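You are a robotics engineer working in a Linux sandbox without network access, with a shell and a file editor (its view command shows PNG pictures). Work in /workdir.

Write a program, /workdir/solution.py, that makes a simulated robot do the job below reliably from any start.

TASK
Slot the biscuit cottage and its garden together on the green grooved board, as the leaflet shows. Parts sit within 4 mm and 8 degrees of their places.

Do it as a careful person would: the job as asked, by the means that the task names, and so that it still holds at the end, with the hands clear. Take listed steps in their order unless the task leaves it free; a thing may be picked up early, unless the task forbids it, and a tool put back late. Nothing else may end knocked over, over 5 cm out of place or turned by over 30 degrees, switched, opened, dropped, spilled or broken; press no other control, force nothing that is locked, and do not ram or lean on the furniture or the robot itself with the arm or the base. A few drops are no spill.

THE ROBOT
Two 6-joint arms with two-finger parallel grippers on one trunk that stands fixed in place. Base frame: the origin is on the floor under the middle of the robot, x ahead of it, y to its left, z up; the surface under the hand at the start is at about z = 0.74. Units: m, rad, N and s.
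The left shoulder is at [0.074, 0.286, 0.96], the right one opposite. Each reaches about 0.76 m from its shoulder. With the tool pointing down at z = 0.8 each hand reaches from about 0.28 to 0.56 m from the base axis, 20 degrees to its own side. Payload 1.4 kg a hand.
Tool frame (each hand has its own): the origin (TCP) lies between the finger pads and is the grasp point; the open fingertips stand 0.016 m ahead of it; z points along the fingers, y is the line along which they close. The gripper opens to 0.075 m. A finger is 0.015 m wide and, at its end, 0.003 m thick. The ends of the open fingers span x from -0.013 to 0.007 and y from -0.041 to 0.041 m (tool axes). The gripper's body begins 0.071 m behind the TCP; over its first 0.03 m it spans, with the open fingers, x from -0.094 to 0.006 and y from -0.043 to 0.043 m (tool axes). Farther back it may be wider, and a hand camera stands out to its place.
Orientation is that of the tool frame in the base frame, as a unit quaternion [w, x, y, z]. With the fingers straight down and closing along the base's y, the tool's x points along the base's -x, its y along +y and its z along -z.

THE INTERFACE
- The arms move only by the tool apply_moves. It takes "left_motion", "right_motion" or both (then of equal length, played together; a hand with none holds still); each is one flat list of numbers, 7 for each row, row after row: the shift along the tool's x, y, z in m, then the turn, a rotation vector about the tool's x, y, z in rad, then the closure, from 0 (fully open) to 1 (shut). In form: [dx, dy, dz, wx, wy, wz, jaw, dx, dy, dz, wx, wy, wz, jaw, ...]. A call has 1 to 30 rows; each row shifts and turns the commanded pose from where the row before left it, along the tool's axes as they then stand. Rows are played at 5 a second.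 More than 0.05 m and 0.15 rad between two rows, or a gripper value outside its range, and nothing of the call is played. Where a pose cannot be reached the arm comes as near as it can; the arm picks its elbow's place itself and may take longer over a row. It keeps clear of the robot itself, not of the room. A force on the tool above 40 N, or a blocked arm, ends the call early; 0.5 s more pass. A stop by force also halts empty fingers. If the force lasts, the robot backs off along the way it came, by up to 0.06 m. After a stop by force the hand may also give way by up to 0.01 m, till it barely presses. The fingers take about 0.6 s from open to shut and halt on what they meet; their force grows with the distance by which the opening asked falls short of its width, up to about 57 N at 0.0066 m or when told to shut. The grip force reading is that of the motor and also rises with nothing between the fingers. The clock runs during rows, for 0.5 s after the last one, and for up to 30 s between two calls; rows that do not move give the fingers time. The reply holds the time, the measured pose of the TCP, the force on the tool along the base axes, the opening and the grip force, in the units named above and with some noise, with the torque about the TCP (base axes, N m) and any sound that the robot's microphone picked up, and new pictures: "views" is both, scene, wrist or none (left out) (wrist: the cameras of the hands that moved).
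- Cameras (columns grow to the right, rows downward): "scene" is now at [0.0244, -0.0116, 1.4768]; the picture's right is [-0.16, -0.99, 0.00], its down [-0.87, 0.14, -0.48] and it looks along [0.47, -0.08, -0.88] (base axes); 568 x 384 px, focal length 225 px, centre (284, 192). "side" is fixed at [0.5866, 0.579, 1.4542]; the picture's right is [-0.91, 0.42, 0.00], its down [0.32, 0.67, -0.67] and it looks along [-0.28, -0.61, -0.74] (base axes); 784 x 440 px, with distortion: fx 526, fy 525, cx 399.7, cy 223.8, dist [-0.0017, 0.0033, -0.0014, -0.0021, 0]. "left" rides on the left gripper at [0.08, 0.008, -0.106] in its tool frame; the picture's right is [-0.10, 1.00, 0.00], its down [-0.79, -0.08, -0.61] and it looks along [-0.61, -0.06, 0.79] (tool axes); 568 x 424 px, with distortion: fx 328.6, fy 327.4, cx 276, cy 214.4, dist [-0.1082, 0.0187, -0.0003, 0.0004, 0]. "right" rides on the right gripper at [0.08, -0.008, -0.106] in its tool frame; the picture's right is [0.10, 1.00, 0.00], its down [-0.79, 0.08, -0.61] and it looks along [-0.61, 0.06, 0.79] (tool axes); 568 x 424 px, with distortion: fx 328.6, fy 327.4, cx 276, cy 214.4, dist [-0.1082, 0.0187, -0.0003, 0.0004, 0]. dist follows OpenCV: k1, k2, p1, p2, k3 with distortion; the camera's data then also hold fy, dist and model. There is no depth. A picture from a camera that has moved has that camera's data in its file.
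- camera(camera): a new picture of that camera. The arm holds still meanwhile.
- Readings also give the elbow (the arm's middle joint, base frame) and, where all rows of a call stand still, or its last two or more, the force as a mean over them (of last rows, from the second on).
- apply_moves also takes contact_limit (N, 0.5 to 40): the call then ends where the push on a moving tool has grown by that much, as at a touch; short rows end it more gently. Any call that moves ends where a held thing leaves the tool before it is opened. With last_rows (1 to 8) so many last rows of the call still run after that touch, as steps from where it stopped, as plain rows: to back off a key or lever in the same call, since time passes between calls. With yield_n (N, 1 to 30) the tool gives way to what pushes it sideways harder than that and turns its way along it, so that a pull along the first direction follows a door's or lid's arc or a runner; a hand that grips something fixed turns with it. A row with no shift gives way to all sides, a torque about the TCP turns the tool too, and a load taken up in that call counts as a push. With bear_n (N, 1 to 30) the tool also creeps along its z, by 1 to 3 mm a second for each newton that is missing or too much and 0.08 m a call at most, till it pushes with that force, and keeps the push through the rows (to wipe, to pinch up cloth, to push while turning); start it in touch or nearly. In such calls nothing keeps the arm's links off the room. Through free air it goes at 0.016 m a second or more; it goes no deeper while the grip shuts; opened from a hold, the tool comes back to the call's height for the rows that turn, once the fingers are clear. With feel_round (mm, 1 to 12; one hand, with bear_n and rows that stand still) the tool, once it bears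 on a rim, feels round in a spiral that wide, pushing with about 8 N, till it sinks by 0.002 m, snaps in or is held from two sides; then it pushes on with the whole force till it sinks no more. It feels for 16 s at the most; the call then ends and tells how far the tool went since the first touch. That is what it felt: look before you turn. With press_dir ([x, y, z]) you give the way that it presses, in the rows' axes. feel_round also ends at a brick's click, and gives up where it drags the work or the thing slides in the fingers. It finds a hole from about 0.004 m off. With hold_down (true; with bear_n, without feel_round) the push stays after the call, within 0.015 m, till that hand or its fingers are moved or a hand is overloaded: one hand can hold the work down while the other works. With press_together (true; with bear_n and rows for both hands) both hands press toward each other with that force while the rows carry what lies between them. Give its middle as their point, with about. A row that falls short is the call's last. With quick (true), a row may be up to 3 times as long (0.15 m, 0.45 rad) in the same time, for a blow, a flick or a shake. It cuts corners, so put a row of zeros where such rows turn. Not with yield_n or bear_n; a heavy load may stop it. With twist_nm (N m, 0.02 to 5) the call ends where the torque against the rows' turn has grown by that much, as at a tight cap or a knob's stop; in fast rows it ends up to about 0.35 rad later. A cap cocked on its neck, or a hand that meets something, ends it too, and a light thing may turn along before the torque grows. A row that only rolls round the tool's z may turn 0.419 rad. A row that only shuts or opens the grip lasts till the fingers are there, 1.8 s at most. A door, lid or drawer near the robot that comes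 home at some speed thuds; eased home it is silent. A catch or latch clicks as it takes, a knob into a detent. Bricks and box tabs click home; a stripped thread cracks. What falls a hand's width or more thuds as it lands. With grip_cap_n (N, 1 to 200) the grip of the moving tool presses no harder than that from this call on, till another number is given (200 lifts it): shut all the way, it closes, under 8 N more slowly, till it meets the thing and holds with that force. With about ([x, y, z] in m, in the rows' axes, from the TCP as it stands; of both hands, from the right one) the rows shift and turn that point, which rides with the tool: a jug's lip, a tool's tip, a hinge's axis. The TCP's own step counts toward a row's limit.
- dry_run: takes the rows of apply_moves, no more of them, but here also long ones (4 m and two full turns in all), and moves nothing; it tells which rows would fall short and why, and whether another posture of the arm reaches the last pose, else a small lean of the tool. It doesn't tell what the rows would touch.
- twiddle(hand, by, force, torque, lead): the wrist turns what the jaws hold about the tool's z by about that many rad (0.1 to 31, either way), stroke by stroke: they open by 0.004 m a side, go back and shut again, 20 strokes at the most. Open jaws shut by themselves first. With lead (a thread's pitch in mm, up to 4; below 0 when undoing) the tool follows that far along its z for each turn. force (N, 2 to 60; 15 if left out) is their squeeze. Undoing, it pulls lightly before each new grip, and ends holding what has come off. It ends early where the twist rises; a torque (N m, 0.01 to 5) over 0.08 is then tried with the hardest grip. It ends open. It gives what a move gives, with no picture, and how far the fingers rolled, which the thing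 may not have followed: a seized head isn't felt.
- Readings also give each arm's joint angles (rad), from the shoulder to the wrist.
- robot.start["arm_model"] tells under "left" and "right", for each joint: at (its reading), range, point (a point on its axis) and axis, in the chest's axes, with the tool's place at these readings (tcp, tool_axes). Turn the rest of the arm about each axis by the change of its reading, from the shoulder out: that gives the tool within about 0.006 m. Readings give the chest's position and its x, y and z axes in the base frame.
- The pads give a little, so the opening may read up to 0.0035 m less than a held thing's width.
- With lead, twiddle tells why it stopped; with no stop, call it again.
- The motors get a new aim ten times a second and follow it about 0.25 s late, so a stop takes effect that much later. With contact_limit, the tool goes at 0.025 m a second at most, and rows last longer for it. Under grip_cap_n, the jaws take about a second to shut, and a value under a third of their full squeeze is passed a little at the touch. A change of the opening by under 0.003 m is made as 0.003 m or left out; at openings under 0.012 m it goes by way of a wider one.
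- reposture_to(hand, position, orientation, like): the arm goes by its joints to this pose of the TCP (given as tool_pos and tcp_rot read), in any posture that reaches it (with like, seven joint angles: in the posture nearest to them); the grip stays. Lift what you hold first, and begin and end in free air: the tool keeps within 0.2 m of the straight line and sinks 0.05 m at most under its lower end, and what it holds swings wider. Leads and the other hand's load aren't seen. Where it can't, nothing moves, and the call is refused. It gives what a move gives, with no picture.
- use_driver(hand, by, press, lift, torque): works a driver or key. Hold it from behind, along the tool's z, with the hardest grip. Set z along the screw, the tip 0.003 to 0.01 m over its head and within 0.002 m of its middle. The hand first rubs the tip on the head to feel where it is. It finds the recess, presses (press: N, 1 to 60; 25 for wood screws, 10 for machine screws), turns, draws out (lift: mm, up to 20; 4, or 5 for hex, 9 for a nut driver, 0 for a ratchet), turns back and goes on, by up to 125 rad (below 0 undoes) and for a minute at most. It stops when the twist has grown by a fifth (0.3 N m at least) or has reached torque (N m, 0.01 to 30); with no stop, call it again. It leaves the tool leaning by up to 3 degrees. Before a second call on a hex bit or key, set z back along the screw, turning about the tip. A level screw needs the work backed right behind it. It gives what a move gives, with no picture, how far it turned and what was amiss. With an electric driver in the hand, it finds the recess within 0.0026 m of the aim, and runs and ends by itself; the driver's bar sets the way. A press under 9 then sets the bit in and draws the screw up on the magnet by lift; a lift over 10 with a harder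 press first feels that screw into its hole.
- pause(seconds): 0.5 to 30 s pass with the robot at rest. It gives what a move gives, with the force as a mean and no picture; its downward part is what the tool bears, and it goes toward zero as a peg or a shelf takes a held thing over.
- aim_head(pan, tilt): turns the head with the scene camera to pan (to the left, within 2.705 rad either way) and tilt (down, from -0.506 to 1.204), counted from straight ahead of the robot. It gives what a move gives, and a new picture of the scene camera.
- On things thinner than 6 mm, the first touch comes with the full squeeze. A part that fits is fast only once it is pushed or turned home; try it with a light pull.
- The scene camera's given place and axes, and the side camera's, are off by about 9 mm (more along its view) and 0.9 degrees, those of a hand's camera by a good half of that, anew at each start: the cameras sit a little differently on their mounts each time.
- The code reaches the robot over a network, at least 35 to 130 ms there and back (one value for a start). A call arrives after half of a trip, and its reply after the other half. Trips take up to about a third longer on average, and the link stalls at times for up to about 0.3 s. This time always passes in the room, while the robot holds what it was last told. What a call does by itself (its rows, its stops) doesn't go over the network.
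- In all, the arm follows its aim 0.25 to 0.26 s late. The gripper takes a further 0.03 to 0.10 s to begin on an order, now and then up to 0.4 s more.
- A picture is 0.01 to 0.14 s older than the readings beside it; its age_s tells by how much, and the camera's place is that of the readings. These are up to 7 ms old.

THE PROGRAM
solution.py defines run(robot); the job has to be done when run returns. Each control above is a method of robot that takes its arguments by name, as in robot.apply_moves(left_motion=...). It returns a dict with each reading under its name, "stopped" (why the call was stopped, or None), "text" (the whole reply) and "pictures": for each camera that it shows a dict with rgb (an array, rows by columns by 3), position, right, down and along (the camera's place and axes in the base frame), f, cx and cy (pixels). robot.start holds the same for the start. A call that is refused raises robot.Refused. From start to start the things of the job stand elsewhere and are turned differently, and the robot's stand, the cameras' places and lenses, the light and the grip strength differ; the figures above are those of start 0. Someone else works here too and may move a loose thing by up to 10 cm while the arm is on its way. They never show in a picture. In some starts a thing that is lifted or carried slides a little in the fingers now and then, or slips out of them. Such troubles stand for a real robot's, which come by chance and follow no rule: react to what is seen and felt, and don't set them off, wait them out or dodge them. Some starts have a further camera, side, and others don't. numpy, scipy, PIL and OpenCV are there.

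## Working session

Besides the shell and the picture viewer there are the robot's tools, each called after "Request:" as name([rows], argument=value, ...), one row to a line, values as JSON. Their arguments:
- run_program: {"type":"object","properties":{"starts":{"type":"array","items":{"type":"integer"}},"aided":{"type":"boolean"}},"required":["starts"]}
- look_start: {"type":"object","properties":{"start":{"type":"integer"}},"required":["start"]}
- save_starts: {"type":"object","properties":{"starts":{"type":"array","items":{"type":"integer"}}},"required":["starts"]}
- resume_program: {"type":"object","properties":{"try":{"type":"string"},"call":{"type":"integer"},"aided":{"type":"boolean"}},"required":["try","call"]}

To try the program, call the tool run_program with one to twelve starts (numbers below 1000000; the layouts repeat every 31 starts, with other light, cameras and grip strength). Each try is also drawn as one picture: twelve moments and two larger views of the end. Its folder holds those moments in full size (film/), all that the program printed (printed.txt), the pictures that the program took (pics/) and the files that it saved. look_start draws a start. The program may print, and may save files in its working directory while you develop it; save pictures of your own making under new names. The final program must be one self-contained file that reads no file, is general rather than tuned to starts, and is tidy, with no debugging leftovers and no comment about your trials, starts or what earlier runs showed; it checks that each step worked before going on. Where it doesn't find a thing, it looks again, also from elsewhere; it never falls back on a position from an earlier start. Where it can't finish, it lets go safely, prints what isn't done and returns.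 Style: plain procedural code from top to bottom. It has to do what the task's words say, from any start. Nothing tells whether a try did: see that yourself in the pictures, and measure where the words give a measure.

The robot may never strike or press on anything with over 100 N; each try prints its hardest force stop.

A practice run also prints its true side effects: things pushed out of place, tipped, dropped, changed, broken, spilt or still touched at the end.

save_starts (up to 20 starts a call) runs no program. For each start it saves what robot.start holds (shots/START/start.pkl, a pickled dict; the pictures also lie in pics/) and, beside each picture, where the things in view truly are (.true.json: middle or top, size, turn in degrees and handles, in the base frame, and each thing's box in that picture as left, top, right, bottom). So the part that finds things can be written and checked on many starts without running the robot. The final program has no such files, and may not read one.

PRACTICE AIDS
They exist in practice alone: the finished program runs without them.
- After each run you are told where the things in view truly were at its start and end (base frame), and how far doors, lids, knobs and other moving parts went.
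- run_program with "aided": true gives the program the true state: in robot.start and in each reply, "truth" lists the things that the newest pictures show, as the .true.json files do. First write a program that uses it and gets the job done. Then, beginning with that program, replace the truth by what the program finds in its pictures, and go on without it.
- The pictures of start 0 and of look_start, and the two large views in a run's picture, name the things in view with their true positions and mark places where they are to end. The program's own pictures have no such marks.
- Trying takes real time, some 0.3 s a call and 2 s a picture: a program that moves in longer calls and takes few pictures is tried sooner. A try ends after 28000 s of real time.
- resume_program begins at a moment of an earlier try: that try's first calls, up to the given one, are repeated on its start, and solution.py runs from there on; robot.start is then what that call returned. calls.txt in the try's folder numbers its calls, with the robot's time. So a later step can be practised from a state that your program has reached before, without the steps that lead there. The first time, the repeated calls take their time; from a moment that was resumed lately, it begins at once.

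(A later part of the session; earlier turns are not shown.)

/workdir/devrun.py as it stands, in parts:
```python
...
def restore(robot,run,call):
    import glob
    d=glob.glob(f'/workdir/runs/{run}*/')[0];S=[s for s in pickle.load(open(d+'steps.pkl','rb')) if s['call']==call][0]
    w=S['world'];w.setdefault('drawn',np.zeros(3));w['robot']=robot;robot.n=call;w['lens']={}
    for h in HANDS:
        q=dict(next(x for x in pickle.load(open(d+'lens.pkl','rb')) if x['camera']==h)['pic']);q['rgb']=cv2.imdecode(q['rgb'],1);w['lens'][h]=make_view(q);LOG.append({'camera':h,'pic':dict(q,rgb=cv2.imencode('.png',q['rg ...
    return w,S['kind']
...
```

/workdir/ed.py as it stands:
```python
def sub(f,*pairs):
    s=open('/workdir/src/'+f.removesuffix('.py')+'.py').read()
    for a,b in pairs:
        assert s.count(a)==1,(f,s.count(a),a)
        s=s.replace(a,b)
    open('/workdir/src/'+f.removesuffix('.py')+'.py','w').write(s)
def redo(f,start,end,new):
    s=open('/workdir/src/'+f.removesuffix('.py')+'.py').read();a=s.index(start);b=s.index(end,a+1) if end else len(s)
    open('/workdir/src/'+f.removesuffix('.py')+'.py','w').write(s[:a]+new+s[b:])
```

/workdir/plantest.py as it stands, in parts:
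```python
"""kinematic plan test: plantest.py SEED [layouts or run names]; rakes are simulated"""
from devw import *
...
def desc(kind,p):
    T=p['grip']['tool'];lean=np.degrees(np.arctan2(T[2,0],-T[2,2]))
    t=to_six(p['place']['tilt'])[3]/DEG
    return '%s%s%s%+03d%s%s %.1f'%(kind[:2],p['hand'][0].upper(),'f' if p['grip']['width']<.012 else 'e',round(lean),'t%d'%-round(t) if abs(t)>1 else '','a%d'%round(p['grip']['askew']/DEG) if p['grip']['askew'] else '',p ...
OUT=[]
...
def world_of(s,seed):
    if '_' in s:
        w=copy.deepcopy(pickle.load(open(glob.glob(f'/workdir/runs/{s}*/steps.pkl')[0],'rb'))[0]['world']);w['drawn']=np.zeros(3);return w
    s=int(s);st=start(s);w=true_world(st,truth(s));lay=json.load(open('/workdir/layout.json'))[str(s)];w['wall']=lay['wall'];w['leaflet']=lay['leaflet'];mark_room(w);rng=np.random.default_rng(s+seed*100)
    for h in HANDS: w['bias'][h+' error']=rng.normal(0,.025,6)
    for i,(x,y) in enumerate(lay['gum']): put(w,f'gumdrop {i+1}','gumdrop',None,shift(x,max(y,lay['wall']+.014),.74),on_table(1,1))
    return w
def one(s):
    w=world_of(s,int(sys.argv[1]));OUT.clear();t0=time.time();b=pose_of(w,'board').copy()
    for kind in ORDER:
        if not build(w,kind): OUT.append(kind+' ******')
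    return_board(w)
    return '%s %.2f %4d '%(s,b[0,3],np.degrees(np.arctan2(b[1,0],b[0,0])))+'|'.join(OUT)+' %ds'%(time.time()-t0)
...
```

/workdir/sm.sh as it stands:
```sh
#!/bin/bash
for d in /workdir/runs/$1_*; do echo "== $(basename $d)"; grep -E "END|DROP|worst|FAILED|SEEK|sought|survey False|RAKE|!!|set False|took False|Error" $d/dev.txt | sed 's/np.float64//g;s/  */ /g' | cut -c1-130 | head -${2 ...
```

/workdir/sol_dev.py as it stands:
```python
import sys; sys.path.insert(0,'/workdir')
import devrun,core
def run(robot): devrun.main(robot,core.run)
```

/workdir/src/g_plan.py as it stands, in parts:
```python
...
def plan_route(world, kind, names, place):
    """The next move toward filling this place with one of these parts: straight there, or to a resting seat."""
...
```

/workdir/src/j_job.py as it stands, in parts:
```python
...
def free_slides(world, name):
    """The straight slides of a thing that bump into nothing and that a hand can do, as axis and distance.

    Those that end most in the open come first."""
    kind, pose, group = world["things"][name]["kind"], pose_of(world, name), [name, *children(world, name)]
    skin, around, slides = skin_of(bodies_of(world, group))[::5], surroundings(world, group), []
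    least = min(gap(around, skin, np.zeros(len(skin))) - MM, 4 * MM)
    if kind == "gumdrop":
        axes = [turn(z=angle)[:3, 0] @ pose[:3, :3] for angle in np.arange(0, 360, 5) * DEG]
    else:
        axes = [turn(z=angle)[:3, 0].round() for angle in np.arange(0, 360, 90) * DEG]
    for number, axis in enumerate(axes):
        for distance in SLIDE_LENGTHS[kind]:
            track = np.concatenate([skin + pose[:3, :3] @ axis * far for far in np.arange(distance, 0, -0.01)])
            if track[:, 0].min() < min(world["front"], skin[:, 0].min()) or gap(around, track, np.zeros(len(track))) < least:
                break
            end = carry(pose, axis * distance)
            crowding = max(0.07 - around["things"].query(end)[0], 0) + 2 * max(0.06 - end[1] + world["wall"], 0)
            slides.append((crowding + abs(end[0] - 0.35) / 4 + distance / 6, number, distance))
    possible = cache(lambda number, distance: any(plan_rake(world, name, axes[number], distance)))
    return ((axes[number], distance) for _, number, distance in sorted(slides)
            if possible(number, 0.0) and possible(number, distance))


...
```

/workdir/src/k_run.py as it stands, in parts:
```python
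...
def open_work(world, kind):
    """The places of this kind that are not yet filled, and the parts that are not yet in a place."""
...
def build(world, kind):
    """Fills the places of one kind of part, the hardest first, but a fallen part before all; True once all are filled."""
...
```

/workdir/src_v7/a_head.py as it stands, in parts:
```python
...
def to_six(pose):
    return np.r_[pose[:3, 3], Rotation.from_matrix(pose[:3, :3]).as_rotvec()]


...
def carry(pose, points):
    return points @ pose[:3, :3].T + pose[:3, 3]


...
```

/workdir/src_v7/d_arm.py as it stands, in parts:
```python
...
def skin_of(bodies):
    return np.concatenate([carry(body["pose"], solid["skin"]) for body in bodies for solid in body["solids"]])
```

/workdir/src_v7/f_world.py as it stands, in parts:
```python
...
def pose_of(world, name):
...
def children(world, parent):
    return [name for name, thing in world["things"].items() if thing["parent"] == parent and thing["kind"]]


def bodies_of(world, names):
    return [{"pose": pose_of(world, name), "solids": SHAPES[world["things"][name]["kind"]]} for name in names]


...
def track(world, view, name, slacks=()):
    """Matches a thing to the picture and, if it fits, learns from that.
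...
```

```bash
cd /workdir; cat fake.py; ls runs | tail -40; ls v | head -100
```

```text
"""a kinematic stand-in for the robot, to shake out plain errors before a real run"""
from devw import *
import core,devrun,sys
class Bot:
    Refused=RuntimeError
    def __init__(s,n):
        s.start=start(n);s.T={h:read_pose(s.start,h) for h in HANDS};s.wd={h:.075 for h in HANDS};s.t=0;s.s=n;s.rows=0
    def reply(s):
        r={'stopped':None,'text':'','t':s.t}
        for h in HANDS:
            q=Rotation.from_matrix(s.T[h][:3,:3]).as_quat();r|={h+'_tool_pos':s.T[h][:3,3],h+'_tcp_rot':np.roll(q,1),h+'_grip_width':s.wd[h],h+'_gripper_force':5}
        return r
    def apply_moves(s,**k):
        for h in HANDS:
            for row in np.reshape(k.get(h+'_motion',[]),(-1,7)):
                assert np.linalg.norm(row[:3])<.05 and np.linalg.norm(row[3:6])<.15
                s.T[h]=s.T[h]@from_six(row[:6]);s.wd[h]=max((1-row[6])*.075,0) if row[6]<1 else s.held;s.t+=.2
                if leeway(joints_for(SHOULDER[h],s.T[h]))<-.01: print('LIMIT',h,joints_for(SHOULDER[h],s.T[h]))
        s.t+=.5;return s.reply()
    def camera(s,camera): return {'text':'','pictures':{camera:s.start['pictures'][camera]}}
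def go(n):
    b=Bot(n);r=devrun.Spy(b);w=true_world(b.start,truth(n),r);import json;lay=json.load(open('layout.json'))[str(n)];w['wall']=lay['wall'];w['leaflet']=lay['leaflet'];mark_room(w)
    for i,(x,y) in enumerate(lay['gum']): put(w,f'gumdrop {i+1}','gumdrop',None,shift(x,y,.74),on_table(1,1))
    core.track=lambda *a,**k:1.;t=core.take
    def take(w,p): b.held=p['grip']['width'];return t(w,p)
    core.take=take
    for h in HANDS: core.park(w,h);core.calibrate(w,h);core.park(w,h)
    for k in ORDER: print('BUILT',k,core.build(w,k))
    core.take=t
if __name__=='__main__': go(int(sys.argv[1]))
038_start0
039_start100
039_start101
039_start94
039_start95
039_start96
039_start97
039_start98
039_start99
040_start87
041_start87
042_start87
043_start87
044_start87
045_start87
046_start87
047_start87
048_start52
048_start94
048_start98
049_start99
050_start99
051_start99
052_start102
052_start103
052_start104
052_start105
052_start106
052_start107
052_start108
052_start109
053_start103
053_start104
053_start105
053_start109
053_start110
053_start113
053_start116
053_start117
054_start109
L010.png
L011.png
__pycache__
a.png
a.txt
agg.py
arm.py
armd.py
b.png
b.txt
body1.py
body2.py
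body3.py
bodyD.pkl
c.png
d88.png
d88.py
dbg.py
f12.txt
f18.txt
f21.txt
f29.txt
fake.txt
front.py
gp.png
gp.py
gp2.py
gr.py
gr2.py
gs.py
gs2.py
gum.json
gum.py
gw.py
hand.py
hd.py
heads.pkl
hv.py
layout.py
lead.py
leaf.py
leaf2.py
leaf3.py
lie.py
lie2.py
lie3.py
low.py
o.png
peg.py
pics.py
plan0.txt
rk.py
room.png
room.py
room2.py
rp.py
rp2.py
s103.py
s103b.py
share.py
sq.py
t1.png
t1.py
t2.py
t3.png
t3.py
t4.py
t5.py
t6.png
t6.py
tl.py
tl1.txt
tl2.txt
wall.py
wall2.py
```

```bash
cd /workdir; python3 - <<'E'
s=open('plantest.py').read()
s=s.replace("w=world_of(s,int(sys.argv[1]));","w=world_of(s,int(sys.argv[1]));w['front']=skin_of(bodies_of(w,children(w,None)))[:,0].min();")
open('plantest.py','w').write(s)
s=open('devrun.py').read()
s=s.replace("w.setdefault('drawn',np.zeros(3));","w.setdefault('drawn',np.zeros(3));w.setdefault('front',.2);")
open('devrun.py','w').write(s)
E
time timeout 560 python3 plantest.py 3 2>&1 | cut -c1-200
```

```text
0 0.32   93 RAKE bo l 40mm@93 z0|roLe-28t9 2.2|RAKE ro l 80mm@6 z15 22s
1 0.42    5  18s
2 0.42  -94  11s
3 0.36  -13 RAKE ro l 80mm@5 z15|RAKE bo r 80mm@77 z15|feRe-21 3.1>|feRf-28t-7 3.4|RAKE bo l 60mm@-103 z15 278s
4 0.52  -91 RAKE bo l 40mm@179 z15 13s
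5 0.37  -86 RAKE ro l 80mm@3 z15|toRf+07t-4 2.5|RAKE gu l 110mm@125 z40 197s
6 0.39   95  7s
7 0.47  -86  9s
8 0.49  -90  6s
9 0.45    7 roLe-42t5 1.7|feRe+07 4.2>|feRf-56t7 4.3 77s
10 0.49  -84  9s
11 0.51  -96 RAKE bo r 40mm@174 z0|RAKE gu r 150mm@175 z32 43s
12 0.38 -169 roLe-42t13 3.5|RAKE bo l 40mm@-79 z15 66s
13 0.46  -98  9s
14 0.46  -98  10s
15 0.37  -88 RAKE ro l 80mm@3 z15|toRf+14t-4 2.1 20s
16 0.47  -89  9s
17 0.48  -92  7s
18 0.52    4 clRe-28 3.0>|poRe-42 2.3>|roLe-21 6.4>|roLe-49t17 4.6|frRe-35 4.4>|frRe-63 2.6|fence ****** 107s
19 0.42  171 roRe-49t9 3.4|toRe+07 2.3>|feLf-49t-4 4.1 65s
20 0.45  -91  11s
real	9m20.014s
user	0m0.630s
sys	0m0.064s
```

```bash
cd /workdir; (timeout 1500 python3 plantest.py 3 21 22 23 24 25 26 27 28 29 30 > v/p3b.txt 2>&1 &) ; cat > v/t18.py <<'E'
import sys; sys.path.insert(0,'/workdir')
sys.argv=['x','3']
from plantest import *
w=world_of('18',3);w['front']=skin_of(bodies_of(w,children(w,None)))[:,0].min()
print(w['front'],{h:(w['bias'][h+' error']/DEG).round(1) for h in HANDS})
for kind in ORDER[:-1]: build(w,kind)
pickle.dump({k:v for k,v in w.items() if k!='robot'},open('/workdir/v/w18.pkl','wb'))
print(OUT)
for n in children(w,None): print(n,to_six(pose_of(w,n)).round(3))
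names=open_work(w,'fence')[1]
for pl in PLACES['fence']:
    t=time.time();p=plan_route(w,'fence',names,pl);print(pl[:2,3],(pose_of(w,'board')@pl)[:2,3],p and desc('fence',p),time.time()-t)
E
timeout 550 python3 v/t18.py
```

```text
0.3338 {'left': array([ 0.7,  0.4, -1.9,  1.6,  1.9,  1.8]), 'right': array([ 1.2, -2.8,  0.6,  1.1,  1.2, -2.3])}
['clRe-28 3.0>', 'poRe-42 2.3>', 'roLe-21 6.4>', 'roLe-49t17 4.6', 'frRe-35 4.4>', 'frRe-63 2.6']
board [0.521 0.039 0.74  0.    0.    0.07 ]
house rack [ 0.61   0.27   0.74  -0.    -0.    -1.606]
garden rack [ 0.579 -0.304  0.74  -0.    -0.    -1.641]
[-0.132  -0.0395] [ 0.39207693 -0.00961163] feRe-35 0.7 1.4804139137268066
[ 0.132  -0.0395] [0.65543384 0.00880407] None 9.554130554199219
[-0.072  -0.0915] [ 0.45555811 -0.05729958] feRe-21 0.4 1.0773725509643555
[ 0.072  -0.0915] [ 0.59920733 -0.04725464] feRf-42 1.6 0.7471590042114258
```

```bash
cd /workdir; python3 - <<'E'
from ed import *
sub('j_job',('''            if track[:, 0].min() < min(world["front"], skin[:, 0].min()) or gap(around, track, np.zeros(len(track))) < least:
                break
            end = carry(pose, axis * distance)
''','''            end = carry(pose, axis * distance)
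            if end[0] < min(world["front"] + 0.03, pose[0, 3]) or gap(around, track, np.zeros(len(track))) < least:
                break
'''))
E
timeout 550 python3 plantest.py 3 18; cat v/p3b.txt
```

```text
18 0.52    4 RAKE bo l 80mm@-176 z15|feRf-56 3.0|RAKE bo r 60mm@4 z0 79s
```

```bash
cd /workdir; cp sol_dev.py solution.py; sleep 120; cat v/p3b.txt
```

```text
21 0.38  -95 RAKE ro l 80mm@4 z15|RAKE gu r 70mm@175 z31|guRe+14a-17 3.8> 259s
22 0.41  -88 RAKE ro l 50mm@13 z15|RAKE gu r 70mm@175 z15 101s
23 0.46  100 RAKE bo r 40mm@-170 z15 41s
24 0.39   -4  28s
25 0.44  178 waRf-42 2.2|roof ******|guRe+00a-17 2.7> 46s
26 0.41 -163 toRe+00 2.2>|RAKE gu r 150mm@180 z20|feLf-49 2.4 57s
27 0.41    3  11s
28 0.34  -94 RAKE ro l 80mm@2 z15|toRe+14t4 1.8 19s
```

Request:
run_program(starts=[118,119,120,121,122,123,124,125])

```text
start 118: the program ran to its end; ended at 1340 s after 774 calls; force stops 0; side effects: none; picture: runs/055_start118/film.png
truly, at the start (base frame, m): grooved board middle [0.437, -0.092, 0.747], turned 178.0 degrees; wall biscuit middle [0.544, 0.163, 0.778], turned -98.0 degrees; wall biscuit middle [0.503, 0.168, 0.778], turned -98.0 degrees; gable biscuit middle [0.628, 0.152, 0.807], turned -98.0 degrees; gable biscuit middle [0.586, 0.157, 0.807], turned -98.0 degrees; cleft tree biscuit middle [0.577, -0.371, 0.784], turned -86.0 degrees; pointed tree biscuit middle [0.616, -0.276, 0.793], turned -86.0 degrees; frog biscuit middle [0.571, -0.279, 0.775], turned -86.0 degrees; toadstool biscuit middle [0.532, -0.374, 0.772], turned -86.0 degrees; fence biscuit middle [0.487, -0.377, 0.767], turned -86.0 degrees; fence biscuit middle [0.481, -0.285, 0.767], turned -86.0 degrees; fence biscuit middle [0.442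, -0.379, 0.767], turned -86.0 degrees; fence biscuit middle [0.436, -0.288, 0.767], turned -86.0 degrees; gate biscuit middle [0.526, -0.282, 0.771], turned -86.0 degrees; roof biscuit middle [0.407, 0.155, 0.744], turned -85.0 degrees; roof biscuit middle [0.319, 0.158, 0.744], turned -87.0 degrees
truly, at the end (base frame, m): grooved board middle [0.42, -0.093, 0.747], turned 176.0 degrees; wall biscuit middle [0.426, -0.129, 0.775], turned -94.0 degrees; wall biscuit middle [0.497, -0.135, 0.775], turned -94.0 degrees; gable biscuit middle [0.458, -0.167, 0.804], turned 176.0 degrees; gable biscuit middle [0.464, -0.097, 0.804], turned 176.0 degrees; cleft tree biscuit middle [0.333, -0.142, 0.781], turned -4.0 degrees; pointed tree biscuit middle [0.333, -0.141, 0.79], turned -94.0 degrees; frog biscuit middle [0.361, -0.054, 0.772], turned -4.0 degrees; toadstool biscuit middle [0.508, -0.047, 0.769], turned -4.0 degrees; fence biscuit middle [0.554, -0.064, 0.764], turned -94.0 degrees; fence biscuit middle [0.291, -0.044, 0.764], turned -94.0 degrees; fence biscuit middle [0.355, 0.004, 0.764], turned -4.0 degrees; fence biscuit middle [0.498, -0.007, 0.764], turned -4.0 degrees; gate biscuit middle [0.426, -0.001, 0.768], turned -4.0 degrees; roof biscuit middle [0.423, -0.13, 0.824], turned -94.0 degrees; roof biscuit middle [0.499, -0.135, 0.824], turned -94.0 degrees

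start 119: the program ran to its end; ended at 1469 s after 752 calls; force stops 0; side effects: none; picture: runs/055_start119/film.png
truly, at the start (base frame, m): grooved board middle [0.408, 0.004, 0.747], turned -163.0 degrees; wall biscuit middle [0.492, 0.274, 0.778], turned -79.0 degrees; wall biscuit middle [0.451, 0.266, 0.778], turned -79.0 degrees; gable biscuit middle [0.574, 0.29, 0.807], turned -79.0 degrees; gable biscuit middle [0.533, 0.282, 0.807], turned -79.0 degrees; cleft tree biscuit middle [0.519, -0.347, 0.784], turned -90.0 degrees; pointed tree biscuit middle [0.563, -0.255, 0.793], turned -90.0 degrees; frog biscuit middle [0.518, -0.255, 0.775], turned -90.0 degrees; toadstool biscuit middle [0.474, -0.347, 0.772], turned -90.0 degrees; fence biscuit middle [0.429, -0.347, 0.767], turned -90.0 degrees; fence biscuit middle [0.428, -0.255, 0.767], turned -90.0 degrees; fence biscuit middle [0.384, -0.348, 0.767], turned -90.0 degrees; fence biscuit middle [0.383, -0.256, 0.767], turned -90.0 degrees; gate biscuit middle [0.473, -0.255, 0.771], turned -90.0 degrees; roof biscuit middle [0.365, 0.245, 0.744], turned -93.0 degrees; roof biscuit middle [0.286, 0.233, 0.744], turned -91.0 degrees
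truly, at the end (base frame, m): grooved board middle [0.317, -0.036, 0.747], turned -152.0 degrees; wall biscuit middle [0.342, -0.062, 0.775], turned -62.0 degrees; wall biscuit middle [0.405, -0.028, 0.775], turned -62.0 degrees; gable biscuit middle [0.39, -0.075, 0.804], turned -152.0 degrees; gable biscuit middle [0.358, -0.014, 0.804], turned -152.0 degrees; cleft tree biscuit middle [0.271, -0.122, 0.781], turned -152.0 degrees; pointed tree biscuit middle [0.271, -0.121, 0.79], turned -62.0 degrees; frog biscuit middle [0.246, -0.033, 0.772], turned 28.0 degrees; toadstool biscuit middle [0.367, 0.051, 0.769], turned 29.0 degrees; fence biscuit middle [0.182, -0.062, 0.764], turned -62.0 degrees; fence biscuit middle [0.338, 0.079, 0.764], turned 28.0 degrees; fence biscuit middle [0.415, 0.061, 0.764], turned -62.0 degrees; fence biscuit middle [0.211, 0.013, 0.764], turned 28.0 degrees; gate biscuit middle [0.275, 0.046, 0.768], turned 28.0 degrees; roof biscuit middle [0.408, -0.027, 0.824], turned -62.0 degrees; roof biscuit middle [0.341, -0.063, 0.824], turned 118.0 degrees

start 120: the program ran to its end; ended at 1116 s after 608 calls; force stops 0; side effects: none; picture: runs/055_start120/film.png
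truly, at the start (base frame, m): grooved board middle [0.407, -0.077, 0.747], turned 3.0 degrees; wall biscuit middle [0.494, 0.154, 0.778], turned -89.0 degrees; wall biscuit middle [0.452, 0.153, 0.778], turned -89.0 degrees; gable biscuit middle [0.578, 0.155, 0.807], turned -89.0 degrees; gable biscuit middle [0.536, 0.155, 0.807], turned -89.0 degrees; cleft tree biscuit middle [0.535, -0.413, 0.784], turned -79.0 degrees; pointed tree biscuit middle [0.563, -0.315, 0.793], turned -79.0 degrees; frog biscuit middle [0.518, -0.323, 0.775], turned -79.0 degrees; toadstool biscuit middle [0.491, -0.421, 0.772], turned -79.0 degrees; fence biscuit middle [0.447, -0.43, 0.767], turned -79.0 degrees; fence biscuit middle [0.43, -0.339, 0.767], turned -79.0 degrees; fence biscuit middle [0.403, -0.438, 0.767], turned -79.0 degrees; fence biscuit middle [0.386, -0.348, 0.767], turned -79.0 degrees; gate biscuit middle [0.474, -0.331, 0.771], turned -79.0 degrees; roof biscuit middle [0.375, 0.148, 0.744], turned -92.0 degrees; roof biscuit middle [0.257, 0.111, 0.744], turned -94.0 degrees
truly, at the end (base frame, m): grooved board middle [0.408, -0.077, 0.747], turned 3.0 degrees; wall biscuit middle [0.325, -0.047, 0.775], turned -87.0 degrees; wall biscuit middle [0.397, -0.044, 0.775], turned -87.0 degrees; gable biscuit middle [0.36, -0.011, 0.804], turned -177.0 degrees; gable biscuit middle [0.363, -0.081, 0.804], turned -177.0 degrees; cleft tree biscuit middle [0.486, -0.018, 0.781], turned 3.0 degrees; pointed tree biscuit middle [0.486, -0.019, 0.79], turned -87.0 degrees; frog biscuit middle [0.472, -0.109, 0.772], turned 3.0 degrees; toadstool biscuit middle [0.326, -0.135, 0.769], turned 3.0 degrees; fence biscuit middle [0.278, -0.125, 0.764], turned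 93.0 degrees; fence biscuit middle [0.485, -0.166, 0.764], turned -177.0 degrees; fence biscuit middle [0.341, -0.173, 0.764], turned -177.0 degrees; fence biscuit middle [0.541, -0.11, 0.764], turned -87.0 degrees; gate biscuit middle [0.413, -0.169, 0.768], turned -177.0 degrees; roof biscuit middle [0.399, -0.044, 0.825], turned -87.0 degrees; roof biscuit middle [0.323, -0.048, 0.825], turned -87.0 degrees

start 121: the program ran to its end; ended at 1201 s after 656 calls; force stops 0; side effects: none; picture: runs/055_start121/film.png
truly, at the start (base frame, m): grooved board middle [0.339, -0.108, 0.747], turned -94.0 degrees; wall biscuit middle [0.425, 0.177, 0.778], turned -86.0 degrees; wall biscuit middle [0.383, 0.174, 0.778], turned -86.0 degrees; gable biscuit middle [0.508, 0.183, 0.807], turned -86.0 degrees; gable biscuit middle [0.467, 0.18, 0.807], turned -86.0 degrees; cleft tree biscuit middle [0.463, -0.428, 0.784], turned -87.0 degrees; pointed tree biscuit middle [0.504, -0.333, 0.793], turned -87.0 degrees; frog biscuit middle [0.459, -0.336, 0.775], turned -87.0 degrees; toadstool biscuit middle [0.418, -0.43, 0.772], turned -87.0 degrees; fence biscuit middle [0.373, -0.432, 0.767], turned -87.0 degrees; fence biscuit middle [0.369, -0.34, 0.767], turned -87.0 degrees; fence biscuit middle [0.328, -0.434, 0.767], turned -87.0 degrees; fence biscuit middle [0.324, -0.342, 0.767], turned -87.0 degrees; gate biscuit middle [0.414, -0.338, 0.771], turned -87.0 degrees; roof biscuit middle [0.312, 0.141, 0.744], turned -92.0 degrees; roof biscuit middle [0.213, 0.148, 0.744], turned -88.0 degrees
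truly, at the end (base frame, m): grooved board middle [0.341, -0.101, 0.747], turned -94.0 degrees; wall biscuit middle [0.382, -0.022, 0.775], turned 176.0 degrees; wall biscuit middle [0.377, -0.094, 0.775], turned 176.0 degrees; gable biscuit middle [0.415, -0.06, 0.804], turned -94.0 degrees; gable biscuit middle [0.345, -0.055, 0.804], turned -94.0 degrees; cleft tree biscuit middle [0.39, -0.187, 0.781], turned -94.0 degrees; pointed tree biscuit middle [0.39, -0.186, 0.79], turned -4.0 degrees; frog biscuit middle [0.302, -0.16, 0.772], turned -94.0 degrees; toadstool biscuit middle [0.294, -0.013, 0.769], turned 86.0 degrees; fence biscuit middle [0.244, -0.165, 0.764], turned -94.0 degrees; fence biscuit middle [0.254, -0.022, 0.764], turned -94.0 degrees; fence biscuit middle [0.311, 0.034, 0.764], turned -4.0 degrees; fence biscuit middle [0.291, -0.229, 0.764], turned 176.0 degrees; gate biscuit middle [0.249, -0.094, 0.768], turned 86.0 degrees; roof biscuit middle [0.377, -0.096, 0.824], turned 176.0 degrees; roof biscuit middle [0.382, -0.02, 0.824], turned -4.0 degrees

start 122: the program ran to its end; ended at 1437 s after 780 calls; force stops 0; side effects: none; picture: runs/055_start122/film.png
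truly, at the start (base frame, m): grooved board middle [0.489, -0.004, 0.747], turned -89.0 degrees; wall biscuit middle [0.523, 0.281, 0.778], turned -92.0 degrees; wall biscuit middle [0.481, 0.283, 0.778], turned -92.0 degrees; gable biscuit middle [0.607, 0.279, 0.807], turned -92.0 degrees; gable biscuit middle [0.565, 0.28, 0.807], turned -92.0 degrees; cleft tree biscuit middle [0.571, -0.318, 0.784], turned -89.0 degrees; pointed tree biscuit middle [0.613, -0.225, 0.793], turned -89.0 degrees; frog biscuit middle [0.568, -0.226, 0.775], turned -89.0 degrees; toadstool biscuit middle [0.526, -0.319, 0.772], turned -89.0 degrees; fence biscuit middle [0.481, -0.32, 0.767], turned -89.0 degrees; fence biscuit middle [0.478, -0.228, 0.767], turned -89.0 degrees; fence biscuit middle [0.436, -0.321, 0.767], turned -89.0 degrees; fence biscuit middle [0.433, -0.229, 0.767], turned -89.0 degrees; gate biscuit middle [0.523, -0.227, 0.771], turned -89.0 degrees; roof biscuit middle [0.412, 0.262, 0.744], turned -87.0 degrees; roof biscuit middle [0.321, 0.136, 0.744], turned -79.0 degrees
truly, at the end (base frame, m): grooved board middle [0.489, -0.003, 0.747], turned -89.0 degrees; wall biscuit middle [0.523, 0.078, 0.775], turned -179.0 degrees; wall biscuit middle [0.524, 0.006, 0.775], turned -179.0 degrees; gable biscuit middle [0.489, 0.042, 0.804], turned -89.0 degrees; gable biscuit middle [0.559, 0.042, 0.804], turned -89.0 degrees; cleft tree biscuit middle [0.545, -0.084, 0.781], turned -89.0 degrees; pointed tree biscuit middle [0.545, -0.085, 0.79], turned -2.0 degrees; frog biscuit middle [0.455, -0.066, 0.772], turned -89.0 degrees; toadstool biscuit middle [0.435, 0.08, 0.769], turned -89.0 degrees; fence biscuit middle [0.398, -0.076, 0.764], turned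 -89.0 degrees; fence biscuit middle [0.448, 0.128, 0.764], turned -179.0 degrees; fence biscuit middle [0.451, -0.136, 0.764], turned -179.0 degrees; fence biscuit middle [0.396, 0.067, 0.764], turned -89.0 degrees; gate biscuit middle [0.397, -0.005, 0.768], turned -90.0 degrees; roof biscuit middle [0.523, 0.08, 0.825], turned -180.0 degrees; roof biscuit middle [0.524, 0.004, 0.825], turned -180.0 degrees

start 123: the program ran to its end; ended at 1186 s after 752 calls; force stops 0; side effects: none; picture: runs/055_start123/film.png
truly, at the start (base frame, m): grooved board middle [0.479, -0.064, 0.747], turned -91.0 degrees; wall biscuit middle [0.578, 0.219, 0.778], turned -98.0 degrees; wall biscuit middle [0.536, 0.226, 0.778], turned -98.0 degrees; gable biscuit middle [0.661, 0.207, 0.807], turned -98.0 degrees; gable biscuit middle [0.62, 0.213, 0.807], turned -98.0 degrees; cleft tree biscuit middle [0.581, -0.38, 0.784], turned -93.0 degrees; pointed tree biscuit middle [0.631, -0.29, 0.793], turned -93.0 degrees; frog biscuit middle [0.586, -0.288, 0.775], turned -93.0 degrees; toadstool biscuit middle [0.536, -0.377, 0.772], turned -93.0 degrees; fence biscuit middle [0.491, -0.375, 0.767], turned -93.0 degrees; fence biscuit middle [0.496, -0.283, 0.767], turned -93.0 degrees; fence biscuit middle [0.446, -0.372, 0.767], turned -93.0 degrees; fence biscuit middle [0.451, -0.28, 0.767], turned -93.0 degrees; gate biscuit middle [0.541, -0.285, 0.771], turned -93.0 degrees; roof biscuit middle [0.455, 0.196, 0.744], turned -86.0 degrees; roof biscuit middle [0.369, 0.167, 0.744], turned -85.0 degrees
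truly, at the end (base frame, m): grooved board middle [0.479, -0.064, 0.747], turned -91.0 degrees; wall biscuit middle [0.516, 0.016, 0.775], turned 179.0 degrees; wall biscuit middle [0.515, -0.056, 0.775], turned 179.0 degrees; gable biscuit middle [0.551, -0.021, 0.804], turned -91.0 degrees; gable biscuit middle [0.48, -0.019, 0.804], turned -92.0 degrees; cleft tree biscuit middle [0.532, -0.147, 0.781], turned -92.0 degrees; pointed tree biscuit middle [0.532, -0.147, 0.79], turned -2.0 degrees; frog biscuit middle [0.442, -0.124, 0.772], turned -91.0 degrees; toadstool biscuit middle [0.428, 0.022, 0.769], turned -91.0 degrees; fence biscuit middle [0.435, -0.195, 0.764], turned 179.0 degrees; fence biscuit middle [0.385, -0.133, 0.764], turned -92.0 degrees; fence biscuit middle [0.389, 0.01, 0.764], turned -92.0 degrees; fence biscuit middle [0.443, 0.069, 0.764], turned -1.0 degrees; gate biscuit middle [0.387, -0.062, 0.768], turned -91.0 degrees; roof biscuit middle [0.517, 0.018, 0.824], turned 178.0 degrees; roof biscuit middle [0.515, -0.058, 0.824], turned 178.0 degrees

start 124: the program ran to its end; ended at 1135 s after 645 calls; force stops 0; side effects: none; picture: runs/055_start124/film.png
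truly, at the start (base frame, m): grooved board middle [0.317, 0.005, 0.747], turned 93.0 degrees; wall biscuit middle [0.442, 0.273, 0.778], turned -90.0 degrees; wall biscuit middle [0.4, 0.273, 0.778], turned -90.0 degrees; gable biscuit middle [0.526, 0.273, 0.807], turned -90.0 degrees; gable biscuit middle [0.484, 0.273, 0.807], turned -90.0 degrees; cleft tree biscuit middle [0.461, -0.335, 0.784], turned -102.0 degrees; pointed tree biscuit middle [0.524, -0.254, 0.793], turned -102.0 degrees; frog biscuit middle [0.48, -0.245, 0.775], turned -102.0 degrees; toadstool biscuit middle [0.417, -0.326, 0.772], turned -102.0 degrees; fence biscuit middle [0.373, -0.317, 0.767], turned -102.0 degrees; fence biscuit middle [0.392, -0.227, 0.767], turned -102.0 degrees; fence biscuit middle [0.329, -0.307, 0.767], turned -102.0 degrees; fence biscuit middle [0.348, -0.217, 0.767], turned -102.0 degrees; gate biscuit middle [0.436, -0.236, 0.771], turned -102.0 degrees; roof biscuit middle [0.319, 0.285, 0.744], turned -89.0 degrees; roof biscuit middle [0.225, 0.267, 0.744], turned -84.0 degrees
truly, at the end (base frame, m): grooved board middle [0.317, 0.045, 0.747], turned 94.0 degrees; wall biscuit middle [0.283, 0.033, 0.775], turned -176.0 degrees; wall biscuit middle [0.288, -0.039, 0.775], turned -176.0 degrees; gable biscuit middle [0.251, -0.006, 0.804], turned -86.0 degrees; gable biscuit middle [0.321, -0.001, 0.804], turned -86.0 degrees; cleft tree biscuit middle [0.256, 0.122, 0.781], turned -86.0 degrees; pointed tree biscuit middle [0.256, 0.122, 0.79], turned 5.0 degrees; frog biscuit middle [0.347, 0.108, 0.772], turned -86.0 degrees; toadstool biscuit middle [0.376, -0.037, 0.769], turned -86.0 degrees; fence biscuit middle [0.367, -0.084, 0.764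], turned -176.0 degrees; fence biscuit middle [0.414, -0.021, 0.764], turned -86.0 degrees; fence biscuit middle [0.404, 0.122, 0.764], turned -86.0 degrees; fence biscuit middle [0.347, 0.179, 0.764], turned -176.0 degrees; gate biscuit middle [0.409, 0.051, 0.768], turned -86.0 degrees; roof biscuit middle [0.289, -0.041, 0.824], turned -176.0 degrees; roof biscuit middle [0.284, 0.035, 0.824], turned -176.0 degrees

start 125: the program ran to its end; ended at 1326 s after 812 calls; force stops 0; side effects: none; picture: runs/055_start125/film.png
truly, at the start (base frame, m): grooved board middle [0.421, 0.026, 0.747], turned 5.0 degrees; wall biscuit middle [0.493, 0.27, 0.778], turned -102.0 degrees; wall biscuit middle [0.452, 0.279, 0.778], turned -102.0 degrees; gable biscuit middle [0.575, 0.253, 0.807], turned -102.0 degrees; gable biscuit middle [0.534, 0.262, 0.807], turned -102.0 degrees; cleft tree biscuit middle [0.509, -0.353, 0.784], turned -93.0 degrees; pointed tree biscuit middle [0.558, -0.264, 0.793], turned -93.0 degrees; frog biscuit middle [0.513, -0.262, 0.775], turned -93.0 degrees; toadstool biscuit middle [0.464, -0.351, 0.772], turned -93.0 degrees; fence biscuit middle [0.419, -0.349, 0.767], turned -93.0 degrees; fence biscuit middle [0.423, -0.257, 0.767], turned -93.0 degrees; fence biscuit middle [0.374, -0.347, 0.767], turned -93.0 degrees; fence biscuit middle [0.378, -0.255, 0.767], turned -93.0 degrees; gate biscuit middle [0.468, -0.259, 0.771], turned -93.0 degrees; roof biscuit middle [0.359, 0.244, 0.744], turned -85.0 degrees; roof biscuit middle [0.263, 0.27, 0.744], turned -91.0 degrees
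truly, at the end (base frame, m): grooved board middle [0.422, 0.026, 0.747], turned 5.0 degrees; wall biscuit middle [0.411, 0.059, 0.775], turned -85.0 degrees; wall biscuit middle [0.339, 0.053, 0.775], turned -85.0 degrees; gable biscuit middle [0.372, 0.091, 0.804], turned -175.0 degrees; gable biscuit middle [0.378, 0.021, 0.804], turned -175.0 degrees; cleft tree biscuit middle [0.5, 0.087, 0.781], turned 5.0 degrees; pointed tree biscuit middle [0.5, 0.087, 0.79], turned -85.0 degrees; frog biscuit middle [0.487, -0.004, 0.772], turned 5.0 degrees; toadstool biscuit middle [0.342, -0.034, 0.769], turned 6.0 degrees; fence biscuit middle [0.294, -0.025, 0.764], turned 95.0 degrees; fence biscuit middle [0.501, -0.06, 0.764], turned -175.0 degrees; fence biscuit middle [0.358, -0.072, 0.764], turned -175.0 degrees; fence biscuit middle [0.557, -0.003, 0.764], turned -85.0 degrees; gate biscuit middle [0.43, -0.066, 0.768], turned -175.0 degrees; roof biscuit middle [0.413, 0.06, 0.824], turned -85.0 degrees; roof biscuit middle [0.337, 0.054, 0.824], turned 95.0 degrees
```

```bash
cd /workdir; ./sm.sh 055 20; cat v/p3b.txt | tail -3; ls runs/055_start118 runs/055_start118/film
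```

```text
== 055_start118
 617 RAKE board [448.6 -94.2 740. ] [ 0. -0. 178.7] way [-1. 0.02] 80.0 call 284
 923 took False 0.0748 0.2 call 430
1391 set False fence 4 misfit [21.4 0.9] pre 11.8/2.7/4 call 674 t 1149.9
1534 RAKE board [372.2 -90.2 740.1] [ 0.2 -0.1 179.3] way [ 1. -0.01] 59.0 call 751
1608 END t 1340.4 cpu 169 open {}
1608 worst (((1.6165471090172965), (0.9137201942637402)), 'gumdrop 1')
== 055_start119
 608 RAKE board [411.6 0.9 740. ] [ -0.1 0. -162.6] way [-0.95 -0.3 ] 40.0 call 262
1080 RAKE gumdrop 1 [ 471.7 -433.2 740. ] [0. 0. 9.9] way [-1. -0.] 200.0 call 465
1451 set False fence 1 misfit [13.1 22.9] pre call 632 t 1194.3
1476 set False fence 1 misfit [394.1 19.8] pre call 638 t 1218.3
1493 set False fence 1 misfit [391.2 22. ] pre call 643 t 1234.2
1601 RAKE board [376. -9.4 740. ] [ -0.3 0.1 -161.6] way [-0.95 -0.32] 80.0 call 665
1775 RAKE board [317.1 -39.5 740.3] [ -0.3 0. -151.7] way [0.88 0.47] 70.0 call 743
1804 END t 1469.0 cpu 303 open {}
1804 worst (((0.9400635755415553), (1.2102693609394184)), 'fence 4')
== 055_start120
 340 !! call 138 apply_moves stopped in row 1 (right hand): the held thing left the tool; the commanded pose is now the measured o
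 357 took False 0.075 0.0 call 144
 404 set False pointed tree 9 misfit [88.1 2. ] pre call 161 t 316.2
 593 took False 0.0739 0.1 call 267
1309 END t 1115.9 cpu 116 open {'wall': 1}
1309 worst (((3.612645630931962), (6.073757249713025)), 'wall 1')
== 055_start121
 761 RAKE roof 2 [216.6 149.9 740. ] [-0. -0. 91.9] way [1. 0.03] 80.0 call 345
1433 END t 1201.3 cpu 137 open {}
1433 worst (((0.9034954968885875), (0.1449836107965123)), 'gumdrop 2')
== 055_start122
 978 RAKE gumdrop 2 [ 759.7 -251.2 740. ] [ 0. 0. -0.] way [-0.5 0.87] 70.0 call 454
 994 SEEK gumdrop 2 [ 760. -251. 740.] call 457
1005 sought True gumdrop 2 [ 756. -329. 740.]
1049 RAKE gumdrop 2 [ 756.4 -328.8 740. ] [0. 0. 5.] way [-0.5 -0.87] 40.0 call 462
1191 !! call 513 apply_moves None ['left hand out of reach, approached as far as the arm can: row 25 (row 25: the arm would meet t
1191 took False 0.0358 0.1 call 513
1193 took False 0.0358 0.1 call 513
1513 set False fence 1 misfit [20.4 0.8] pre 8.9/1.8/1 call 673 t 1257.7
1718 END t 1437.2 cpu 235 open {}
1718 worst (((2.9647698816470367), (1.4405048904617768)), 'roof 2')
== 055_start123
 153 took False 0.0751 0.1 call 52
1418 END t 1186.3 cpu 130 open {}
1418 worst (((1.2312112102381458), (0.5530990064284992)), 'roof 2')
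== 055_start124
 681 RAKE board [316.9 14.3 740. ] [ 0.1 0.2 92.7] way [-0.05 1. ] 40.0 call 277
 778 RAKE roof 2 [223. 277.8 740. ] [-0. -0. 95.4] way [1. 0.09] 80.0 call 321
1371 END t 1135.1 cpu 152 open {}
1371 worst (((3.1112355042321984), (1.9153489620037343)), 'gumdrop 2')
== 055_start125
 647 !! call 322 apply_moves stopped in row 18 (left hand): the held thing left the tool; the commanded pose is now the measured o
 647 set False roof 1 misfit [179.7 73.2] pre call 322 t 528.8
 647 SEEK roof 1 [289. 229. 843.] call 323
 654 sought True roof 1 [281. 235. 740.]
1029 set False frog 7 misfit [21.4 0.3] pre 8.4/2.8/1 call 519 t 817.5
1586 END t 1326.0 cpu 143 open {}
1586 worst (((0.9014549078464389), (0.15240520352555617)), 'pointed tree 9')
28 0.34  -94 RAKE ro l 80mm@2 z15|toRe+14t4 1.8 19s
29 0.49  -89 RAKE gu r 70mm@105 z65|guRe-49a17 5.6> 60s
30 0.48  -91  9s
runs/055_start118:
calls.txt
dev.txt
film
film.png
lens.pkl
log.pkl
pics
plays.txt
printed.txt
solution.py
steps.pkl

runs/055_start118/film:
00_0s.png
01_42s.png
02_87s.png
03_151s.png
04_216s.png
05_311s.png
06_432s.png
07_602s.png
08_835s.png
09_1032s.png
10_1208s.png
11_1340s.png
```

```bash
cd /workdir; cat > v/ends.py <<'E'
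import sys,glob,cv2,numpy as np
ims=[]
for d in sorted(glob.glob(f'/workdir/runs/{sys.argv[1]}_*'),key=lambda d:int(d.split('start')[1])):
    im=cv2.imread(d+'/film.png');print(im.shape) if not ims else 0
    ims.append((d.split('_')[-1],im))
cv2.imwrite('/workdir/v/o.png',ims[int(sys.argv[2])][1])
E
python3 v/ends.py 055 6; ls runs/055_start124/pics | tail -5
```

```text
(1000, 1280, 3)
688_left.png
690_left.json
690_left.png
695_right.json
695_right.png
```

View /workdir/v/o.png

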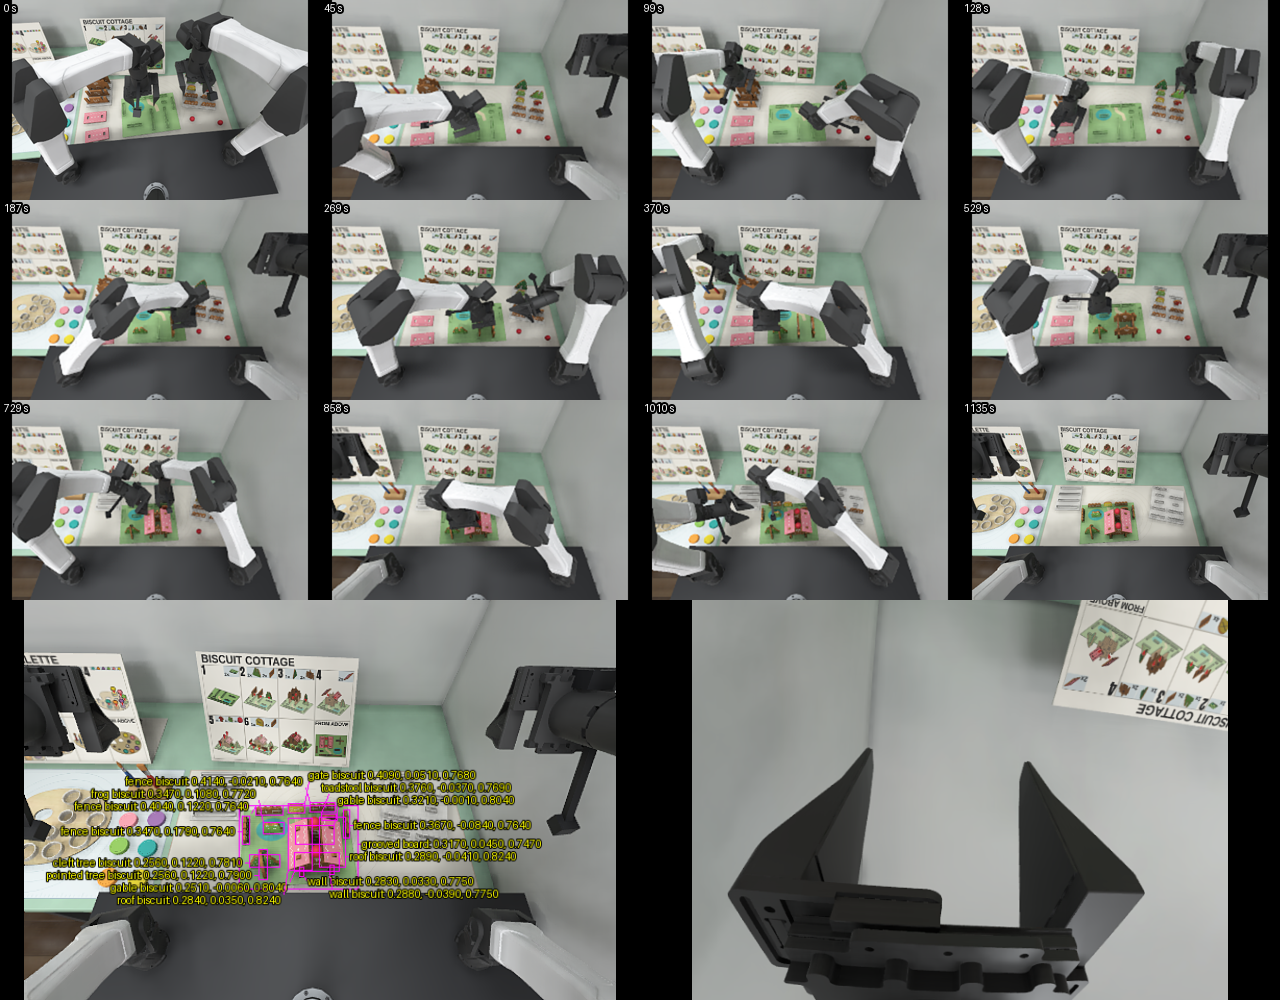

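```bash
cd /workdir; cat > v/ends.py <<'E'
"""ends.py RUN: crops round the cottage in the last hand pictures that show it"""
import sys,glob,cv2,numpy as np
tiles=[]
for d in sorted(glob.glob(f'/workdir/runs/{sys.argv[1]}_*'),key=lambda d:int(d.split('start')[1])):
    got=0
    for f in sorted(glob.glob(d+'/pics/*.png'),key=lambda f:-int(f.split('/')[-1].split('_')[0]))[:8]:
        im=cv2.imread(f);b,g,r=[im[...,i].astype(float)+8 for i in range(3)]
        pink=((r/g>1.3)&(r/g<2.1)&(b/g>1.0)&(r>110)).astype(np.uint8)
        n,lab,st,c=cv2.connectedComponentsWithStats(cv2.dilate(pink,np.ones((15,15))))
        if n<2 or 'scene' in f or got==2: continue
        k=1+st[1:,4].argmax();x,y=c[k];s=130
        if st[k,4]<1500: continue
        t=cv2.getRectSubPix(im,(2*s,2*s),(float(x),float(y)));t=cv2.resize(t[::-1,::-1],(330,330),interpolation=cv2.INTER_CUBIC)
        cv2.putText(t,d.split('start')[1]+' '+f.split('/')[-1][:-4],(4,16),0,.55,(255,0,0),2);tiles.append(t);got+=1
    tiles+=[np.zeros((330,330,3),np.uint8)]*(2-got)
tiles+=[np.zeros((330,330,3),np.uint8)]*(-len(tiles)%4)
cv2.imwrite('/workdir/v/o.png',np.vstack([np.hstack(tiles[i:i+4]) for i in range(0,len(tiles),4)]))
E
python3 v/ends.py 055; sed -n '/TAKE pointed/,/set True pointed/p' runs/055_start120/dev.txt | cut -c1-170 | head -50
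```

```text
 326 TAKE pointed tree 9 right edge-28 at [-0. -3. 63.] tilt 0 cost 0.2 to board [82. 56.] call 130
 329   travel right True [ 0.563 -0.318  0.87 ] lead [ 0.7 -0.9  1.5] [ 0.3  0.1 -0.3] call 131
 330    pic 43 right garden rack 0.8 rel 1.5 own [-0.3  0.5 -0. ] [ 0.  -0.   0.2] 
 331    reach True [ 0.2  0.1 -0.4] [ 0.  -0.1 -0.2] call 133
 333    reach True [-0.6  0.3 -0.6] [-0.1 -0.2 -0.5] call 134
 336    reach True [3.4 0.7 3.2] [0.1 0.3 0.1] call 137
 340   !! call 138 apply_moves stopped in row 1 (right hand): the held thing left the tool; the commanded pose is now the measured one []
 346    squeezed 0.0 2.3
 353    reach True [4.1 0.4 3.9] [-0.1  0.8  0.2] call 142
 356   travel right True [ 0.528 -0.352  0.861] lead [ 1.7 -0.7  1.1] [0.5 0.2 0.6] call 143
 356   watch right True dist 253.0
 357    pic 44 right garden rack 0.75 rel 8.3 own [-0.5  2.5 -0. ] [ 0.  -0.  -1.2] 
 357    pic 44 right pointed tree 9 0.8 rel 1.5 own [ 0.8 -0.4 -0.1] [ 0.5  0.  -0.1] 
 357  took False 0.075 0.0 call 144
 357 TAKE pointed tree 9 right edge-28 at [-0. -3. 63.] tilt 0 cost 1.2 to board [82. 56.] call 144
 360   travel right True [ 0.568 -0.318  0.865] lead [-4.   1.  -2.6] [ 0.8 -0.5 -0.7] call 145
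 361    pic 45 right garden rack 0.68 rel 5.2 own [-0.6  0.7 -0. ] [ 0. -0.  0.] 
 363    reach True [-2.   0.6 -0.4] [ 0.5 -0.3 -0.3] call 148
 366    reach True [ 0.7 -0.4  1.2] [ 0.  -0.1 -0.3] call 150
 368    reach True [-0.2  0.3  0.6] [0.  0.  0.2] call 152
 373    squeezed 43.1 5.8
 378    reach True [-0.7 -0.1 -0.2] [-0.1 -0.   0. ] call 156
 378  took True 0.0431 6.3 call 156
 385   travel left True [0.347 0.329 1.153] lead [ 3.2  1.4 -0.8] [ 0.6 -0.2 -0.1] call 157
 392   travel right True [ 0.503 -0.019  0.896] lead [1.2 2.3 4.6] [ 0.6 -0.1  0.1] call 158
 401   travel left True [0.351 0.08  0.951] lead [-0.8  1.4 -0.8] [-0.5 -0.  -0.1] call 159
 401   watch left True dist 357.0
 402    pic 46 left  board 0.78 rel 1.7 own [-0.7  0.   0. ] [-0.   0.   0.2] 
 402    pic 46 left  pointed tree 9 0.77 rel 10.6 own [ 0.4  9.7 -0.6] [-1.3 -0.4  0.7] 
 404    pic 47 right board 0.81 rel 1.6 own [ 0.1 -0.1 -0. ] [0. 0. 0.] 
 404    pic 47 right pointed tree 9 0.88 rel 0.7 own [-0.1 -0.3 -0.6] [-0.8 -0.  -0.8] 
 404  set False pointed tree 9 misfit [88.1  2. ] pre  call 161 t 316.2
 410   travel left True [0.348 0.329 1.148] lead [-1.1  1.3 -4.3] [ 0.1 -0.8 -0.7] call 162
 414   travel right True [ 0.491 -0.02   0.897] lead [2.4 1.9 4.1] [ 0.5 -0.1 -0.1] call 163
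 421   travel left True [0.412 0.093 0.945] lead [ 1.1  0.1 -0.5] [0.4 0.1 0. ] call 164
 421   watch left True dist 313.0
 422    pic 48 left  board 0.75 rel 1.0 own [ 0.1  0.1 -0. ] [ 0.  0. -0.] 
 422    pic 48 left  pointed tree 9 0.85 rel 2.3 own [ 0.   0.2 -0.2] [0.  0.  0.2] 
 423    pic 49 right board 0.77 rel 0.5 own [-0.  -0.1  0. ] [ 0.  0. -0.] 
 423    pic 49 right pointed tree 9 0.83 rel 0.1 own [ 0.   0.1 -0.1] [-0.2 -0.  -0.3] 
 425    pic 50 right board 0.78 rel 0.7 own [-0.  0.  0.] [0. 0. 0.] 
 425   line True 88.2/2.8/4 79.3/0.6/5
 449   lower True 79.3/0.6/5 71.6/0.6/2 67.4/0.5/4 63.3/0.9/5 57.5/1.2/5 51.5/0.7/4 45.9/0.5/4 40.5/0.8/4 35.6/0.9/4 30.5/0.7/5 25.2/0.5/5 19.7/0.9/5 13.7/1.4/5 9.4/0.7/6
 451    pic 51 left  board 0.62 rel 0.8 own [-0.3  0.4  0. ] [ 0. -0. -0.] 
 451    pic 51 left  pointed tree 9 0.63 rel 2.7 own [-0.1 -1.3 -0.6] [-1.2  0.   0.2] 
 454    reach True [-1.4  0.1  2.6] [-0.5  0.1 -0.1] call 187
 454    pic 52 left  board 0.73 rel 0.2 own [-0.2  0.2  0. ] [ 0.  -0.  -0.1] 
 454    pic 52 left  pointed tree 9 0.87 rel 0.8 own [0.2 0.6 0.3] [0.1 0.  0.9] 
 454  set True pointed tree 9 misfit [0.6 0.9] pre -0.5/1.0/1 call 188 t 356.9
```

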